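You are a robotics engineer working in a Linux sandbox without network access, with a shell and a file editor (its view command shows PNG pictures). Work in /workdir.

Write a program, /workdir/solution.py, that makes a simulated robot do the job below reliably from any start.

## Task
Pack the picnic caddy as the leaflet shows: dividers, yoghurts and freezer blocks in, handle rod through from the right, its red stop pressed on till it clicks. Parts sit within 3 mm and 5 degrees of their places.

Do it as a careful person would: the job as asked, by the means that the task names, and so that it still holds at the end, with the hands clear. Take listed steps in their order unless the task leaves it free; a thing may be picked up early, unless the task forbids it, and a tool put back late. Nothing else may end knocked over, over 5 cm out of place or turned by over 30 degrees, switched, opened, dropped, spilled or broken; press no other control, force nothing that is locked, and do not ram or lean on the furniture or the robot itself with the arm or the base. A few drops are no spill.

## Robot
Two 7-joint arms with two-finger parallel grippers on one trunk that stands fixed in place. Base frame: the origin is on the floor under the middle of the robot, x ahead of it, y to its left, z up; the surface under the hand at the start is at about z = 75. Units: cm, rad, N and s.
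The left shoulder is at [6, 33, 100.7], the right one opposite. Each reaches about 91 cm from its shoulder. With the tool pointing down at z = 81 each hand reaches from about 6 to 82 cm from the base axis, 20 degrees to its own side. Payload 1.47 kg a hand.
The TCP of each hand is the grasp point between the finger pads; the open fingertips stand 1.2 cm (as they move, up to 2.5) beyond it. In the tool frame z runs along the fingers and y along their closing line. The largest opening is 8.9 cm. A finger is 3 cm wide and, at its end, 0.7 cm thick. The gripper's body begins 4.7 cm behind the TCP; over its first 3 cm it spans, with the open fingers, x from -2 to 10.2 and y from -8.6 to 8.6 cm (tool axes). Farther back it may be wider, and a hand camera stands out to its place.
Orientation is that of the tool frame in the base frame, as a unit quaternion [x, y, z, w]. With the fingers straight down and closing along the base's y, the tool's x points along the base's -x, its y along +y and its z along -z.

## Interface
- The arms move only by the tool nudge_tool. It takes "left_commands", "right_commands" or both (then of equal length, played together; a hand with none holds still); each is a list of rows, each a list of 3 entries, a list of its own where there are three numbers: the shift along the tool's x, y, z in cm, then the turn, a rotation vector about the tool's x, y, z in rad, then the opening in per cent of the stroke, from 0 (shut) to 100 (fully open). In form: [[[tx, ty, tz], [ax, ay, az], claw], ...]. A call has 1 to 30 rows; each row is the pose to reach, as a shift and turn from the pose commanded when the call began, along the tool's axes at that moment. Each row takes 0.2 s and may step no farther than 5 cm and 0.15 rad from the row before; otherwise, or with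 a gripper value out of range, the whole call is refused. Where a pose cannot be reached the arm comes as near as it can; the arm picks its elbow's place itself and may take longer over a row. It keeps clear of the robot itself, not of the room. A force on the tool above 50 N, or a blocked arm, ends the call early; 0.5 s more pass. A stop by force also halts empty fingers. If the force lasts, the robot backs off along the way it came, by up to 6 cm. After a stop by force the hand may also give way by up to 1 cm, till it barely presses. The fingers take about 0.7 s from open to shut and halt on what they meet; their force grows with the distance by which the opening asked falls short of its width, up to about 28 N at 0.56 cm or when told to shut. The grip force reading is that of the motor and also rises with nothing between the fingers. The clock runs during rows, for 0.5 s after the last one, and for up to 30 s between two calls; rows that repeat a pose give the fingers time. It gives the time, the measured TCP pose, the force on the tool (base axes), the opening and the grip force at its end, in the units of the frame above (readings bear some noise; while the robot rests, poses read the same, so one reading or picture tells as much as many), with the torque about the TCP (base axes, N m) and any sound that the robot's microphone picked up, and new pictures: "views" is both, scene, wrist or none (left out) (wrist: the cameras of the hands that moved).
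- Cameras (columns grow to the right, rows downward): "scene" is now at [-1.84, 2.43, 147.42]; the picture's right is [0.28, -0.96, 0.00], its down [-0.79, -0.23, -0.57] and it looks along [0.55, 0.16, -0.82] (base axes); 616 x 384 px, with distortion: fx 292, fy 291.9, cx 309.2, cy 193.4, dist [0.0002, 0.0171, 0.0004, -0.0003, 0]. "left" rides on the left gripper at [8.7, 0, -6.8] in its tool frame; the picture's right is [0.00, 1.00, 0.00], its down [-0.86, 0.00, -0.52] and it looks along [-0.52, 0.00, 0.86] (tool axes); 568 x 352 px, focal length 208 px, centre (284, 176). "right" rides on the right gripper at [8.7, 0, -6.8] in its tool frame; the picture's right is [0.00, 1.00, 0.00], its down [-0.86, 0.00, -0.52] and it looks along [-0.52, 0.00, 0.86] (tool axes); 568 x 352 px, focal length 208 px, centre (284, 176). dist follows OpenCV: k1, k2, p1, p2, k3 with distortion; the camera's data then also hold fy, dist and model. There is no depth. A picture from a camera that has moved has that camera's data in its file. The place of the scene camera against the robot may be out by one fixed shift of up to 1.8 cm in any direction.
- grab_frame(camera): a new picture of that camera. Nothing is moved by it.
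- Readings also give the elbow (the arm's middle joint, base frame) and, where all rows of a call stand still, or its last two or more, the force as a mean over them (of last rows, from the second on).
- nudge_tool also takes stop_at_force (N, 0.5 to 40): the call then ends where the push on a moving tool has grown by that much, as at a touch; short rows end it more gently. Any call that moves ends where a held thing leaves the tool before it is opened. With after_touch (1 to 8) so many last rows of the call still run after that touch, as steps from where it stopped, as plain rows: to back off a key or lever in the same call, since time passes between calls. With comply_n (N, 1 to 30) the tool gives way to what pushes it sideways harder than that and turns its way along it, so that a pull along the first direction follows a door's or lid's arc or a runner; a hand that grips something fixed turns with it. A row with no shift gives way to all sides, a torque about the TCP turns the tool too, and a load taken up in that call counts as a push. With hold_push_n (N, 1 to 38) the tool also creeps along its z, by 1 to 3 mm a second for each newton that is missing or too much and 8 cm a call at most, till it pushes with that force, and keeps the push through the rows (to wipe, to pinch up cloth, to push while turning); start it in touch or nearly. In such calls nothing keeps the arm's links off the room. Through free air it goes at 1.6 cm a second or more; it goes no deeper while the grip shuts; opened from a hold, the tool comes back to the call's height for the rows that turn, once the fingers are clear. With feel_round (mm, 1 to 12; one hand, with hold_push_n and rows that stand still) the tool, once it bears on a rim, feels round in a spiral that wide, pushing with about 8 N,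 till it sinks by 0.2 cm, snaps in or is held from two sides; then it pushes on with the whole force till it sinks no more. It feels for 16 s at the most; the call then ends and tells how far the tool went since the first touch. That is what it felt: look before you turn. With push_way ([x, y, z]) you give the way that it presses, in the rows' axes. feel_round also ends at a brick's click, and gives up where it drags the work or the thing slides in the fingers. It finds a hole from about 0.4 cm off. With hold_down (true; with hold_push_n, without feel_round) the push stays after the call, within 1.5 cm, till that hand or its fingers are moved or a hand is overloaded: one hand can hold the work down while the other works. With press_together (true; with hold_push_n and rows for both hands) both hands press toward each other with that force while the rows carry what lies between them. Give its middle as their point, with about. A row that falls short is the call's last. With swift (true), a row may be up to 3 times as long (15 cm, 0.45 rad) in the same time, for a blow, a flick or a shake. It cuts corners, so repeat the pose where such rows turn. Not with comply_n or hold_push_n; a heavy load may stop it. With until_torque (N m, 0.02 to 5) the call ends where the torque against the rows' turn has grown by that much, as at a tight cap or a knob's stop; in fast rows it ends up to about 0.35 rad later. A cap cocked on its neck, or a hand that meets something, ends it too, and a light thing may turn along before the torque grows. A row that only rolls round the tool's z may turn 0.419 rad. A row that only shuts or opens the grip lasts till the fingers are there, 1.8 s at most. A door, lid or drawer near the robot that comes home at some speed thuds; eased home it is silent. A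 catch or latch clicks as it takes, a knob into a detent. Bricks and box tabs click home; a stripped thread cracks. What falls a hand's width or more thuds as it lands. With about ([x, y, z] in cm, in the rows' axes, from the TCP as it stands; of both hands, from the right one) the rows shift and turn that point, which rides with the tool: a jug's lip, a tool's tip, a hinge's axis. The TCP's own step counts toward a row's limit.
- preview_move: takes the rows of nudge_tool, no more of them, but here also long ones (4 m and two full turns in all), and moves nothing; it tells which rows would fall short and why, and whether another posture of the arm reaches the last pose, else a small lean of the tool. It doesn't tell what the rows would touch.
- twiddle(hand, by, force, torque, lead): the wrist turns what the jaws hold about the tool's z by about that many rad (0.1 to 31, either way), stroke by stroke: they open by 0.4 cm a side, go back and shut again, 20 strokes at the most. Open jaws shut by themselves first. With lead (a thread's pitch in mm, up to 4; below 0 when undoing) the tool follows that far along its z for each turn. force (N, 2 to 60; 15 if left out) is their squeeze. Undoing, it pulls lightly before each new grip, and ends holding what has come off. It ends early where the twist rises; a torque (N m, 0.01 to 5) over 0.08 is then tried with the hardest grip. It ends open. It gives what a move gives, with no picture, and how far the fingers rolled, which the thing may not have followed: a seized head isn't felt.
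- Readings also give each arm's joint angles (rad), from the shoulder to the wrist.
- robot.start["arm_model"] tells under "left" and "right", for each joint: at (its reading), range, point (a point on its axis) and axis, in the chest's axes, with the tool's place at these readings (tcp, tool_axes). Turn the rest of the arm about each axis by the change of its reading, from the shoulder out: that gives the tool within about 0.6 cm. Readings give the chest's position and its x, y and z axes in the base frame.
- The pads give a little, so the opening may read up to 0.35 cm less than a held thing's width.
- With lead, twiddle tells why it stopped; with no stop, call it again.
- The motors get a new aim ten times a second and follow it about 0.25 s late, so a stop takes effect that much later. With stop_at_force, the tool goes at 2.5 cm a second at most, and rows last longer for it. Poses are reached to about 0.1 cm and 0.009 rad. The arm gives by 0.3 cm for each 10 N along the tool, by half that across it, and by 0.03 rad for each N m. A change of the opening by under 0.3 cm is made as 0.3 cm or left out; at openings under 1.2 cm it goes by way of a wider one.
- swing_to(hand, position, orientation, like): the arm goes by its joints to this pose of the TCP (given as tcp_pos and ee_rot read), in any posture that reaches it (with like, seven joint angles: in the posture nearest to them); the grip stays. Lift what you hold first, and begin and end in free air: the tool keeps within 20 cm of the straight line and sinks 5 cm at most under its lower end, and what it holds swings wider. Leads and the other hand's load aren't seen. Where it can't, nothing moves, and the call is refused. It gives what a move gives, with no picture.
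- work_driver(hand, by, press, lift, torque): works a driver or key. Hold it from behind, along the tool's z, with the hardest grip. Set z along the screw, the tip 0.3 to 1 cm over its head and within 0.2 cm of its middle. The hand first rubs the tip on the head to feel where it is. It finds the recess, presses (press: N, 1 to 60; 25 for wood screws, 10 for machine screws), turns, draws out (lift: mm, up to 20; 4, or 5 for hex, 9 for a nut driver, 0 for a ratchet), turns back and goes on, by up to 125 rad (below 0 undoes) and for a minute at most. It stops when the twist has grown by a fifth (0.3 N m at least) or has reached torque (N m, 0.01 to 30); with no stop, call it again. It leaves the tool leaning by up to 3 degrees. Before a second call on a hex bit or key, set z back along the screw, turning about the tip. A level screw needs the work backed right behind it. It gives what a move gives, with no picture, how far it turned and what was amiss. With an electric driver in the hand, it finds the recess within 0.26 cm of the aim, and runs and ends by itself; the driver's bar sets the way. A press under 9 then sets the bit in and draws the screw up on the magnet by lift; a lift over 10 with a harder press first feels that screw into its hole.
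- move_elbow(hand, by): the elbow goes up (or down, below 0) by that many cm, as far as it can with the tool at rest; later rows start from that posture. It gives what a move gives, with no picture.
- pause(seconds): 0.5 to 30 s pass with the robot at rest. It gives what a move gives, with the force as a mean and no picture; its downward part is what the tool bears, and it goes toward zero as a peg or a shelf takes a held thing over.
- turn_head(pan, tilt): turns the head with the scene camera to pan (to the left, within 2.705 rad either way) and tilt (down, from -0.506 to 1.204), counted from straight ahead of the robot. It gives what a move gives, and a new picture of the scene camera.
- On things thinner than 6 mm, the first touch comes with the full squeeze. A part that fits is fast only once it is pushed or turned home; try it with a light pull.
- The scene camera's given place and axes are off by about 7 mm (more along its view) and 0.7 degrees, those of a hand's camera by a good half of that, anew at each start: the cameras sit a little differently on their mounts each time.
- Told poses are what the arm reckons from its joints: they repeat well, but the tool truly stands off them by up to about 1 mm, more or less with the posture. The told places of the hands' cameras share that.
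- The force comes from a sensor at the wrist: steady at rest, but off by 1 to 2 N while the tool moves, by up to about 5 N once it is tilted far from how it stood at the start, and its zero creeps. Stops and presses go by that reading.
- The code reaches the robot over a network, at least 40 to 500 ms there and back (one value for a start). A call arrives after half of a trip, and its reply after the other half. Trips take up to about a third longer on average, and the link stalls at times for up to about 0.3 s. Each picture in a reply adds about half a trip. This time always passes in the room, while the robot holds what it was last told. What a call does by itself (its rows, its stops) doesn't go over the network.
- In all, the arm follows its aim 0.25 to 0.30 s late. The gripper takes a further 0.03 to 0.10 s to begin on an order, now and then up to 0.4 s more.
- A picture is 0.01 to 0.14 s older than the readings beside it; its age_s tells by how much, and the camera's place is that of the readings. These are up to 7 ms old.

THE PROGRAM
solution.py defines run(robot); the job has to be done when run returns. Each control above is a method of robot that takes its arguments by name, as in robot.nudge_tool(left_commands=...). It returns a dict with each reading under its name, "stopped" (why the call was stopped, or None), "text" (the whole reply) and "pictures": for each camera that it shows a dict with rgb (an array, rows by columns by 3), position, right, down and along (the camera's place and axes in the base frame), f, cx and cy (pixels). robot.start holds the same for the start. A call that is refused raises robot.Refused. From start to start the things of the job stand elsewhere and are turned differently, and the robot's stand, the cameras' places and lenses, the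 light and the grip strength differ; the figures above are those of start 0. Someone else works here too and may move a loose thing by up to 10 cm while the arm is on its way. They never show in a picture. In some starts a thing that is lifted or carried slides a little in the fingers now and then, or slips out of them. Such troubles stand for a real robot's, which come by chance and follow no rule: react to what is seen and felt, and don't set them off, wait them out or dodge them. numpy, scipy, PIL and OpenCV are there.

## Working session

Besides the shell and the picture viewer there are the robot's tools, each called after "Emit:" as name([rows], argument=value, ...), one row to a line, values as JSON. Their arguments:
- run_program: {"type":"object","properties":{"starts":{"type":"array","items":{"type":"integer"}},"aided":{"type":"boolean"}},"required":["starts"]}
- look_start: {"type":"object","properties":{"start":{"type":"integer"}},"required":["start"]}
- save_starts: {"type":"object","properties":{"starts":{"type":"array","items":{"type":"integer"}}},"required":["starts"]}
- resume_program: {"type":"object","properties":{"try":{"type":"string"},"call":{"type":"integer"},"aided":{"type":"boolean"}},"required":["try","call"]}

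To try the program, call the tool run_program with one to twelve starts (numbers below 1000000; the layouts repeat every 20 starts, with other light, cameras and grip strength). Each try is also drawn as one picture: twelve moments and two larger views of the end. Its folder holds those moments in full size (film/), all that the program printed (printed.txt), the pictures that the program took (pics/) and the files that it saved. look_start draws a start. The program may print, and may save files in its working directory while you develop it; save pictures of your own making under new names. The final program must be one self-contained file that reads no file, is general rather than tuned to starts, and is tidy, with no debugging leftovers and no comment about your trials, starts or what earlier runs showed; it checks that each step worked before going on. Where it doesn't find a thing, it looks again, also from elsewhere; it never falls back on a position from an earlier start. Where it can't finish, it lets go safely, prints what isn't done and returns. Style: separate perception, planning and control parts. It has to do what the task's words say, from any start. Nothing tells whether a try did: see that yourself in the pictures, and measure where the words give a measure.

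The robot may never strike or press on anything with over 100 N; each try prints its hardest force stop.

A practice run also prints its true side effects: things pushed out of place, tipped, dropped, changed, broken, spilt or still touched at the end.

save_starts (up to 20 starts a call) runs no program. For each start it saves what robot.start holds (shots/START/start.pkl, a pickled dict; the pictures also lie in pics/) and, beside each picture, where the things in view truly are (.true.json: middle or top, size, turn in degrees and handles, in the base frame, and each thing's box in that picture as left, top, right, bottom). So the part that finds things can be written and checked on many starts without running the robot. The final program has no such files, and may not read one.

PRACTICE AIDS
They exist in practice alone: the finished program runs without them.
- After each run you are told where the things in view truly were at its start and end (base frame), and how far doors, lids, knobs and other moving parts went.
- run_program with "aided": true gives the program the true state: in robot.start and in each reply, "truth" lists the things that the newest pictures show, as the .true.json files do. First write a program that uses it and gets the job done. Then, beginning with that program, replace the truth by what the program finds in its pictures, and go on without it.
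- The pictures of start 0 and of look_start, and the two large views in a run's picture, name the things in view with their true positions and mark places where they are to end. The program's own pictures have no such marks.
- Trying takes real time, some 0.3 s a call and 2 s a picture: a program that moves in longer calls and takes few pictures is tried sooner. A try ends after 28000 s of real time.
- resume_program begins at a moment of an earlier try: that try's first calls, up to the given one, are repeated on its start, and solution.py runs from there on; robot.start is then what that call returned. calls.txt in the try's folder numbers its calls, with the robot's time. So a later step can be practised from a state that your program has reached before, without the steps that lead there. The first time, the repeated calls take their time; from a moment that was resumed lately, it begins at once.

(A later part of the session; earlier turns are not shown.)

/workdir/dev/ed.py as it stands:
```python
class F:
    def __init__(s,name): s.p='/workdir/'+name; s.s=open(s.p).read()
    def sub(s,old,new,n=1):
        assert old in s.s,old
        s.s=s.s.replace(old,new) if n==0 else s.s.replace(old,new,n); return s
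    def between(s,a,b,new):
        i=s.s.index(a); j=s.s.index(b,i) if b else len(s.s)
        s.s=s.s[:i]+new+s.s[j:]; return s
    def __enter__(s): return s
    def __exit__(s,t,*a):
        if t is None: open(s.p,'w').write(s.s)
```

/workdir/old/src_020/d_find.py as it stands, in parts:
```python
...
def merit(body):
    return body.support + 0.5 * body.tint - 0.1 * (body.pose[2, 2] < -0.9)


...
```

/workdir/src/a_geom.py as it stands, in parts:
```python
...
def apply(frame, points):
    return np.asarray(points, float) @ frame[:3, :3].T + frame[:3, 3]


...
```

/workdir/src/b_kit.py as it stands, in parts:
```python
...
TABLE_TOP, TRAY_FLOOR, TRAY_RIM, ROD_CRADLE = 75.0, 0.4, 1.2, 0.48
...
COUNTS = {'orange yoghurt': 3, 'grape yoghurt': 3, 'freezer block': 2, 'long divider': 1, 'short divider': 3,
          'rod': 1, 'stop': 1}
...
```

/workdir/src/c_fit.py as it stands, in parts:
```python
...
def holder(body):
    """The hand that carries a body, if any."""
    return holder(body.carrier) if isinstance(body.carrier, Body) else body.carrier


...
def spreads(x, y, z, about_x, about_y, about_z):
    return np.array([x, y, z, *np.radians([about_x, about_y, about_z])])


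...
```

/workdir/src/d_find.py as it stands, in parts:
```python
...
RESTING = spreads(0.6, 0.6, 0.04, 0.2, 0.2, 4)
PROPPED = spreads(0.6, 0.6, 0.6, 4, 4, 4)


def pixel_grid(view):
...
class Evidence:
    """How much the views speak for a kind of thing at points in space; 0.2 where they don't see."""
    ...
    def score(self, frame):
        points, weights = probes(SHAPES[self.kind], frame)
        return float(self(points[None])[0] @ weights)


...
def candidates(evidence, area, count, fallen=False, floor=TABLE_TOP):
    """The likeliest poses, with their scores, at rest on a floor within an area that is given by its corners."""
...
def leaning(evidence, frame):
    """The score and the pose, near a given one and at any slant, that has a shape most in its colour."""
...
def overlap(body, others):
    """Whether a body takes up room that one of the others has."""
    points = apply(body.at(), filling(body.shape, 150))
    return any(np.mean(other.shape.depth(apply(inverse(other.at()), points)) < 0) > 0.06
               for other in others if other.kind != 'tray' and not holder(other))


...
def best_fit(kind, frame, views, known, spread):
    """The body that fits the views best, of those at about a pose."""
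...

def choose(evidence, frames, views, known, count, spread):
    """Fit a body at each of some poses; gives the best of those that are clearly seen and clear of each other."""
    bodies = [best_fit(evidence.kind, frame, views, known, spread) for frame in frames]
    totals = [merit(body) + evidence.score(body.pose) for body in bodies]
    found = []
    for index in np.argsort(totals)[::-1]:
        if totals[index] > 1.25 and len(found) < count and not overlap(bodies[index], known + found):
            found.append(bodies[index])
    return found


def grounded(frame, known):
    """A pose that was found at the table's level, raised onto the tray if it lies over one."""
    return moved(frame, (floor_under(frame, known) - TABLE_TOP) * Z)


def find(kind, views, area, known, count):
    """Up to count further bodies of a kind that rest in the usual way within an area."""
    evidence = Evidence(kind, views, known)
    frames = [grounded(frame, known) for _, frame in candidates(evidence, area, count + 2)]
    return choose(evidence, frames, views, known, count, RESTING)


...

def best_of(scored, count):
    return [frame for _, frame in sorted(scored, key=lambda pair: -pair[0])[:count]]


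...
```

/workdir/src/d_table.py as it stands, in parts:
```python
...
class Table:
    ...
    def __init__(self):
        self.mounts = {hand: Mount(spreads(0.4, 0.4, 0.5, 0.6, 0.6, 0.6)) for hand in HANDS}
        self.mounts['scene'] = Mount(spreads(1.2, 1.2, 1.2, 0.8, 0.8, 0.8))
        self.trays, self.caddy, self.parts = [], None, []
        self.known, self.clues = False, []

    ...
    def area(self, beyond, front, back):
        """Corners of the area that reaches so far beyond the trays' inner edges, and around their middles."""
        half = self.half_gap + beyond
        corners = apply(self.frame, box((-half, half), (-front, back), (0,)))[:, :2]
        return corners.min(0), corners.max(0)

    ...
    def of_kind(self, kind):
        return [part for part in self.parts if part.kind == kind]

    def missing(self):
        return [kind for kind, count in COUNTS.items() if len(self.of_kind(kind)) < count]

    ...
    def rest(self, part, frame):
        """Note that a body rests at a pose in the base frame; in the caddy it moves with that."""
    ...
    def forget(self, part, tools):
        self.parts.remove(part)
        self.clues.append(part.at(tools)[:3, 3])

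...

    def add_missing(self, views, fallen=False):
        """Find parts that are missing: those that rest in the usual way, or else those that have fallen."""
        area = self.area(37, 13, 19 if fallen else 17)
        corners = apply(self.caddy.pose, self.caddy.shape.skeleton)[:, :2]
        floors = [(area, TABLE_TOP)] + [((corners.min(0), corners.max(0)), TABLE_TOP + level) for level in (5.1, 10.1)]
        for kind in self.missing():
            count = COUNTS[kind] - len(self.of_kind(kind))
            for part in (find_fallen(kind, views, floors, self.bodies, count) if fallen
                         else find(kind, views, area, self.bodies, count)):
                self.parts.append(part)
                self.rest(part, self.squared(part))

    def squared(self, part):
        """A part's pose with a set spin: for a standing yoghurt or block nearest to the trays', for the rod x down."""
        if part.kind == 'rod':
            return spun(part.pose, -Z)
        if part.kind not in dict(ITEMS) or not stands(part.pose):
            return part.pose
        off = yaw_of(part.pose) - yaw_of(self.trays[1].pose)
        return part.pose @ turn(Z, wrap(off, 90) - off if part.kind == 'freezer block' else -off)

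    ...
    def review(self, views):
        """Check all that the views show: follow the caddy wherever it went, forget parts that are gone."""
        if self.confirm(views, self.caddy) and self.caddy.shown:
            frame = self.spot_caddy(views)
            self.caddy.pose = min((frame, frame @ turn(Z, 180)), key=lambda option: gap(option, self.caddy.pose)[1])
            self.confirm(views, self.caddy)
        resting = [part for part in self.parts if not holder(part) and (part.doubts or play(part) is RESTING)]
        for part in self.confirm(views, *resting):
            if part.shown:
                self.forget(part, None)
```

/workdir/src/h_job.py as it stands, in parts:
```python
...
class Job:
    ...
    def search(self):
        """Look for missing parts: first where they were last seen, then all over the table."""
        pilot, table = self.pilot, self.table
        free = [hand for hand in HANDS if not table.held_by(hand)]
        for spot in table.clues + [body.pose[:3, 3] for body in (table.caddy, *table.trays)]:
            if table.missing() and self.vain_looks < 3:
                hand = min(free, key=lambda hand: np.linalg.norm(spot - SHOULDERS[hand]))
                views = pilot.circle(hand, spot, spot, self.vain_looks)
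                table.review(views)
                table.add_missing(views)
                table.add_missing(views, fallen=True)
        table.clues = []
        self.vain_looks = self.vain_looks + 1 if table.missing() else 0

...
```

Emit:
run_program(starts=[62,55,41,53], aided=true)

```text
start 62: the program ran to its end; ended at 416 s after 206 calls; force stops 0; side effects: none; picture: runs/024_start62/film.png
truly, at the start (base frame, cm): wooden picnic caddy middle [60.6, 9.9, 82.8], turned -88.0 degrees; short divider middle [56.7, 48.9, 77.8], turned -93.0 degrees; short divider middle [56.0, 34.1, 77.8], turned -93.0 degrees; short divider middle [51.7, 49.1, 77.8], turned -93.0 degrees; long divider middle [61.1, 41.2, 77.8], turned -93.0 degrees; handle rod middle [45.9, 42.0, 77.0], turned -77.0 degrees; sealed grape yoghurt middle [57.7, -11.0, 80.3], turned -87.0 degrees; sealed grape yoghurt middle [58.1, -18.5, 80.3], turned -87.0 degrees; sealed grape yoghurt middle [58.4, -26.1, 80.3], turned -87.0 degrees; blue freezer block middle [58.8, -33.7, 80.2], turned -87.0 degrees; sealed orange yoghurt middle [48.5, -11.4, 80.3], turned -87.0 degrees; sealed orange yoghurt middle [48.9, -19.0, 80.3], turned -87.0 degrees; sealed orange yoghurt middle [49.2, -26.6, 80.3], turned -87.0 degrees; blue freezer block middle [49.6, -34.2, 80.2], turned -87.0 degrees; red end stop middle [50.6, 34.3, 76.3], turned -93.0 degrees; right caddy tray middle [53.6, -22.6, 75.6], turned -87.0 degrees
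truly, at the end (base frame, cm): wooden picnic caddy middle [60.5, 10.0, 82.8], turned -88.0 degrees; short divider middle [60.3, 15.6, 78.1], turned 2.0 degrees; short divider middle [60.5, 9.9, 78.1], turned 2.0 degrees; short divider middle [60.7, 4.2, 78.1], turned 2.0 degrees; long divider middle [60.5, 10.0, 78.1], turned 92.0 degrees; handle rod middle [45.9, 42.0, 77.0], turned -134.0 degrees; sealed grape yoghurt middle [57.7, -11.0, 80.3], turned -87.0 degrees; sealed grape yoghurt middle [58.1, -18.5, 80.3], turned -87.0 degrees; sealed grape yoghurt middle [58.4, -26.1, 80.3], turned -87.0 degrees; blue freezer block middle [58.8, -33.7, 80.2], turned -87.0 degrees; sealed orange yoghurt middle [48.5, -11.4, 80.3], turned -87.0 degrees; sealed orange yoghurt middle [48.9, -19.0, 80.3], turned -87.0 degrees; sealed orange yoghurt middle [49.2, -26.6, 80.3], turned -87.0 degrees; blue freezer block middle [49.6, -34.2, 80.2], turned -87.0 degrees; red end stop middle [50.5, 34.3, 76.3], turned -93.0 degrees; left caddy tray middle [53.1, 41.6, 75.9], turned -93.0 degrees
[37] put in the short divider: the short divider slipped out of the left hand
[206] The caddy is packed.
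calls 206 clock 416

start 55: the program ran to its end; ended at 452 s after 216 calls; force stops 0; side effects: none; picture: runs/024_start55/film.png
truly, at the start (base frame, cm): wooden picnic caddy middle [59.4, 10.6, 82.8], turned -92.0 degrees; short divider middle [56.9, 50.7, 77.8], turned -88.0 degrees; short divider middle [57.3, 35.9, 77.8], turned -88.0 degrees; short divider middle [51.9, 50.6, 77.8], turned -88.0 degrees; long divider middle [61.9, 43.5, 77.8], turned -88.0 degrees; handle rod middle [46.7, 43.0, 77.0], turned -72.0 degrees; sealed grape yoghurt middle [59.1, -8.6, 80.3], turned -90.0 degrees; sealed grape yoghurt middle [59.1, -16.2, 80.3], turned -90.0 degrees; sealed grape yoghurt middle [59.1, -23.8, 80.3], turned -90.0 degrees; blue freezer block middle [59.1, -31.4, 80.2], turned -90.0 degrees; sealed orange yoghurt middle [49.9, -8.6, 80.3], turned -90.0 degrees; sealed orange yoghurt middle [49.9, -16.2, 80.3], turned -90.0 degrees; sealed orange yoghurt middle [49.9, -23.8, 80.3], turned -90.0 degrees; blue freezer block middle [49.9, -31.4, 80.2], turned -90.0 degrees; red end stop middle [52.0, 35.8, 76.3], turned -88.0 degrees; right caddy tray middle [54.5, -20.0, 75.6], turned -90.0 degrees
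truly, at the end (base frame, cm): wooden picnic caddy middle [59.5, 11.5, 82.8], turned -93.0 degrees; short divider middle [59.7, 17.2, 78.1], turned -3.0 degrees; short divider middle [59.2, 5.8, 78.1], turned -3.0 degrees; short divider middle [59.5, 11.5, 78.1], turned -3.0 degrees; long divider middle [59.5, 11.5, 78.1], turned 87.0 degrees; handle rod middle [46.8, 43.0, 77.0], turned -111.0 degrees; sealed grape yoghurt middle [59.1, -8.6, 80.3], turned -90.0 degrees; sealed grape yoghurt middle [59.1, -16.2, 80.3], turned -90.0 degrees; sealed grape yoghurt middle [59.1, -23.8, 80.3], turned -90.0 degrees; blue freezer block middle [59.1, -31.4, 80.2], turned -90.0 degrees; sealed orange yoghurt middle [49.9, -8.6, 80.3], turned -90.0 degrees; sealed orange yoghurt middle [49.9, -16.2, 80.3], turned -90.0 degrees; sealed orange yoghurt middle [49.9, -23.8, 80.3], turned -90.0 degrees; blue freezer block middle [49.9, -31.4, 80.2], turned -90.0 degrees; red end stop middle [52.0, 35.8, 76.3], turned -88.0 degrees; left caddy tray middle [54.0, 43.2, 75.9], turned -88.0 degrees
[37] put in the short divider: the short divider slipped out of the left hand
[216] The caddy is packed.
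calls 216 clock 452

start 41: the program ran to its end; ended at 301 s after 139 calls; force stops 0; side effects: none; picture: runs/024_start41/film.png
truly, at the start (base frame, cm): wooden picnic caddy middle [46.4, 20.5, 82.8], turned -86.0 degrees; short divider middle [42.6, 57.2, 77.8], turned -90.0 degrees; short divider middle [42.5, 42.4, 77.8], turned -90.0 degrees; short divider middle [37.6, 57.2, 77.8], turned -90.0 degrees; long divider middle [47.3, 49.7, 77.8], turned -90.0 degrees; handle rod middle [32.1, 49.9, 77.0], turned -75.0 degrees; sealed grape yoghurt middle [42.9, 0.2, 80.3], turned -90.0 degrees; sealed grape yoghurt middle [42.9, -7.4, 80.3], turned -90.0 degrees; sealed grape yoghurt middle [42.9, -15.0, 80.3], turned -90.0 degrees; blue freezer block middle [42.8, -22.6, 80.2], turned -90.0 degrees; sealed orange yoghurt middle [33.7, 0.3, 80.3], turned -90.0 degrees; sealed orange yoghurt middle [33.7, -7.3, 80.3], turned -90.0 degrees; sealed orange yoghurt middle [33.7, -14.9, 80.3], turned -90.0 degrees; blue freezer block middle [33.6, -22.5, 80.2], turned -90.0 degrees; red end stop middle [37.1, 42.4, 76.3], turned -90.0 degrees; right caddy tray middle [38.3, -11.1, 75.6], turned -90.0 degrees
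truly, at the end (base frame, cm): wooden picnic caddy middle [46.4, 20.6, 82.8], turned -86.0 degrees; short divider middle [37.7, 60.0, 78.2], turned -89.0 degrees; short divider middle [46.0, 26.2, 78.1], turned -176.0 degrees; short divider middle [36.7, 57.3, 77.8], turned -89.0 degrees; long divider middle [46.6, 50.0, 77.8], turned -89.0 degrees; handle rod middle [31.4, 49.7, 77.0], turned -90.0 degrees; sealed grape yoghurt middle [42.9, 0.2, 80.3], turned -90.0 degrees; sealed grape yoghurt middle [42.9, -7.4, 80.3], turned -90.0 degrees; sealed grape yoghurt middle [42.9, -15.0, 80.3], turned -90.0 degrees; blue freezer block middle [42.8, -22.6, 80.2], turned -90.0 degrees; sealed orange yoghurt middle [33.7, 0.3, 80.3], turned -90.0 degrees; sealed orange yoghurt middle [33.7, -7.3, 80.3], turned -90.0 degrees; sealed orange yoghurt middle [33.7, -14.9, 80.3], turned -90.0 degrees; blue freezer block middle [33.6, -22.5, 80.2], turned -90.0 degrees; red end stop middle [36.5, 42.4, 76.3], turned -89.0 degrees; left caddy tray middle [38.6, 49.9, 75.9], turned -89.0 degrees
[37] put in the short divider: the short divider slipped out of the left hand
[84] put in the short divider: the short divider is not between the fingers
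[106] put in the short divider: the fingers met something on their way to the short divider
[139] Not done: put in the short divider; put in the short divider; put in the long divider
calls 139 clock 301

start 53: the program ran to its end; ended at 401 s after 157 calls; force stops 0; side effects: none; picture: runs/024_start53/film.png
truly, at the start (base frame, cm): wooden picnic caddy middle [53.0, 5.0, 82.8], turned -96.0 degrees; short divider middle [46.9, 43.5, 77.8], turned -91.0 degrees; short divider middle [46.6, 28.7, 77.8], turned -91.0 degrees; short divider middle [41.9, 43.6, 77.8], turned -91.0 degrees; long divider middle [51.6, 36.0, 77.8], turned -91.0 degrees; handle rod middle [36.4, 36.3, 77.0], turned -75.0 degrees; sealed grape yoghurt middle [48.4, -14.1, 80.3], turned -92.0 degrees; sealed grape yoghurt middle [48.1, -21.6, 80.3], turned -92.0 degrees; sealed grape yoghurt middle [47.9, -29.2, 80.3], turned -92.0 degrees; blue freezer block middle [47.6, -36.8, 80.2], turned -92.0 degrees; sealed orange yoghurt middle [39.2, -13.7, 80.3], turned -92.0 degrees; sealed orange yoghurt middle [38.9, -21.3, 80.3], turned -92.0 degrees; sealed orange yoghurt middle [38.7, -28.9, 80.3], turned -92.0 degrees; blue freezer block middle [38.4, -36.5, 80.2], turned -92.0 degrees; red end stop middle [41.2, 28.8, 76.3], turned -91.0 degrees; right caddy tray middle [43.4, -25.3, 75.6], turned -92.0 degrees
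truly, at the end (base frame, cm): wooden picnic caddy middle [53.0, 5.2, 82.8], turned -96.0 degrees; short divider middle [53.6, 10.8, 78.1], turned -6.0 degrees; short divider middle [44.2, 30.3, 76.6], turned -66.0 degrees; short divider middle [53.1, 5.2, 78.1], turned -6.0 degrees; long divider middle [51.6, 36.0, 77.8], turned -91.0 degrees; handle rod middle [36.4, 36.3, 77.0], turned -86.0 degrees; sealed grape yoghurt middle [48.4, -14.1, 80.3], turned -92.0 degrees; sealed grape yoghurt middle [48.1, -21.6, 80.3], turned -92.0 degrees; sealed grape yoghurt middle [47.9, -29.2, 80.3], turned -92.0 degrees; blue freezer block middle [47.6, -36.8, 80.2], turned -92.0 degrees; sealed orange yoghurt middle [39.2, -13.7, 80.3], turned -92.0 degrees; sealed orange yoghurt middle [38.9, -21.3, 80.3], turned -92.0 degrees; sealed orange yoghurt middle [38.7, -28.9, 80.3], turned -92.0 degrees; blue freezer block middle [38.4, -36.5, 80.2], turned -92.0 degrees; red end stop middle [41.0, 28.8, 76.3], turned -90.0 degrees; left caddy tray middle [43.6, 36.2, 75.9], turned -91.0 degrees
[36] put in the short divider: the short divider slipped out of the left hand
[113] put in the short divider: the short divider is not where it was
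[157] Not done: put in the short divider; put in the long divider
calls 157 clock 401
```

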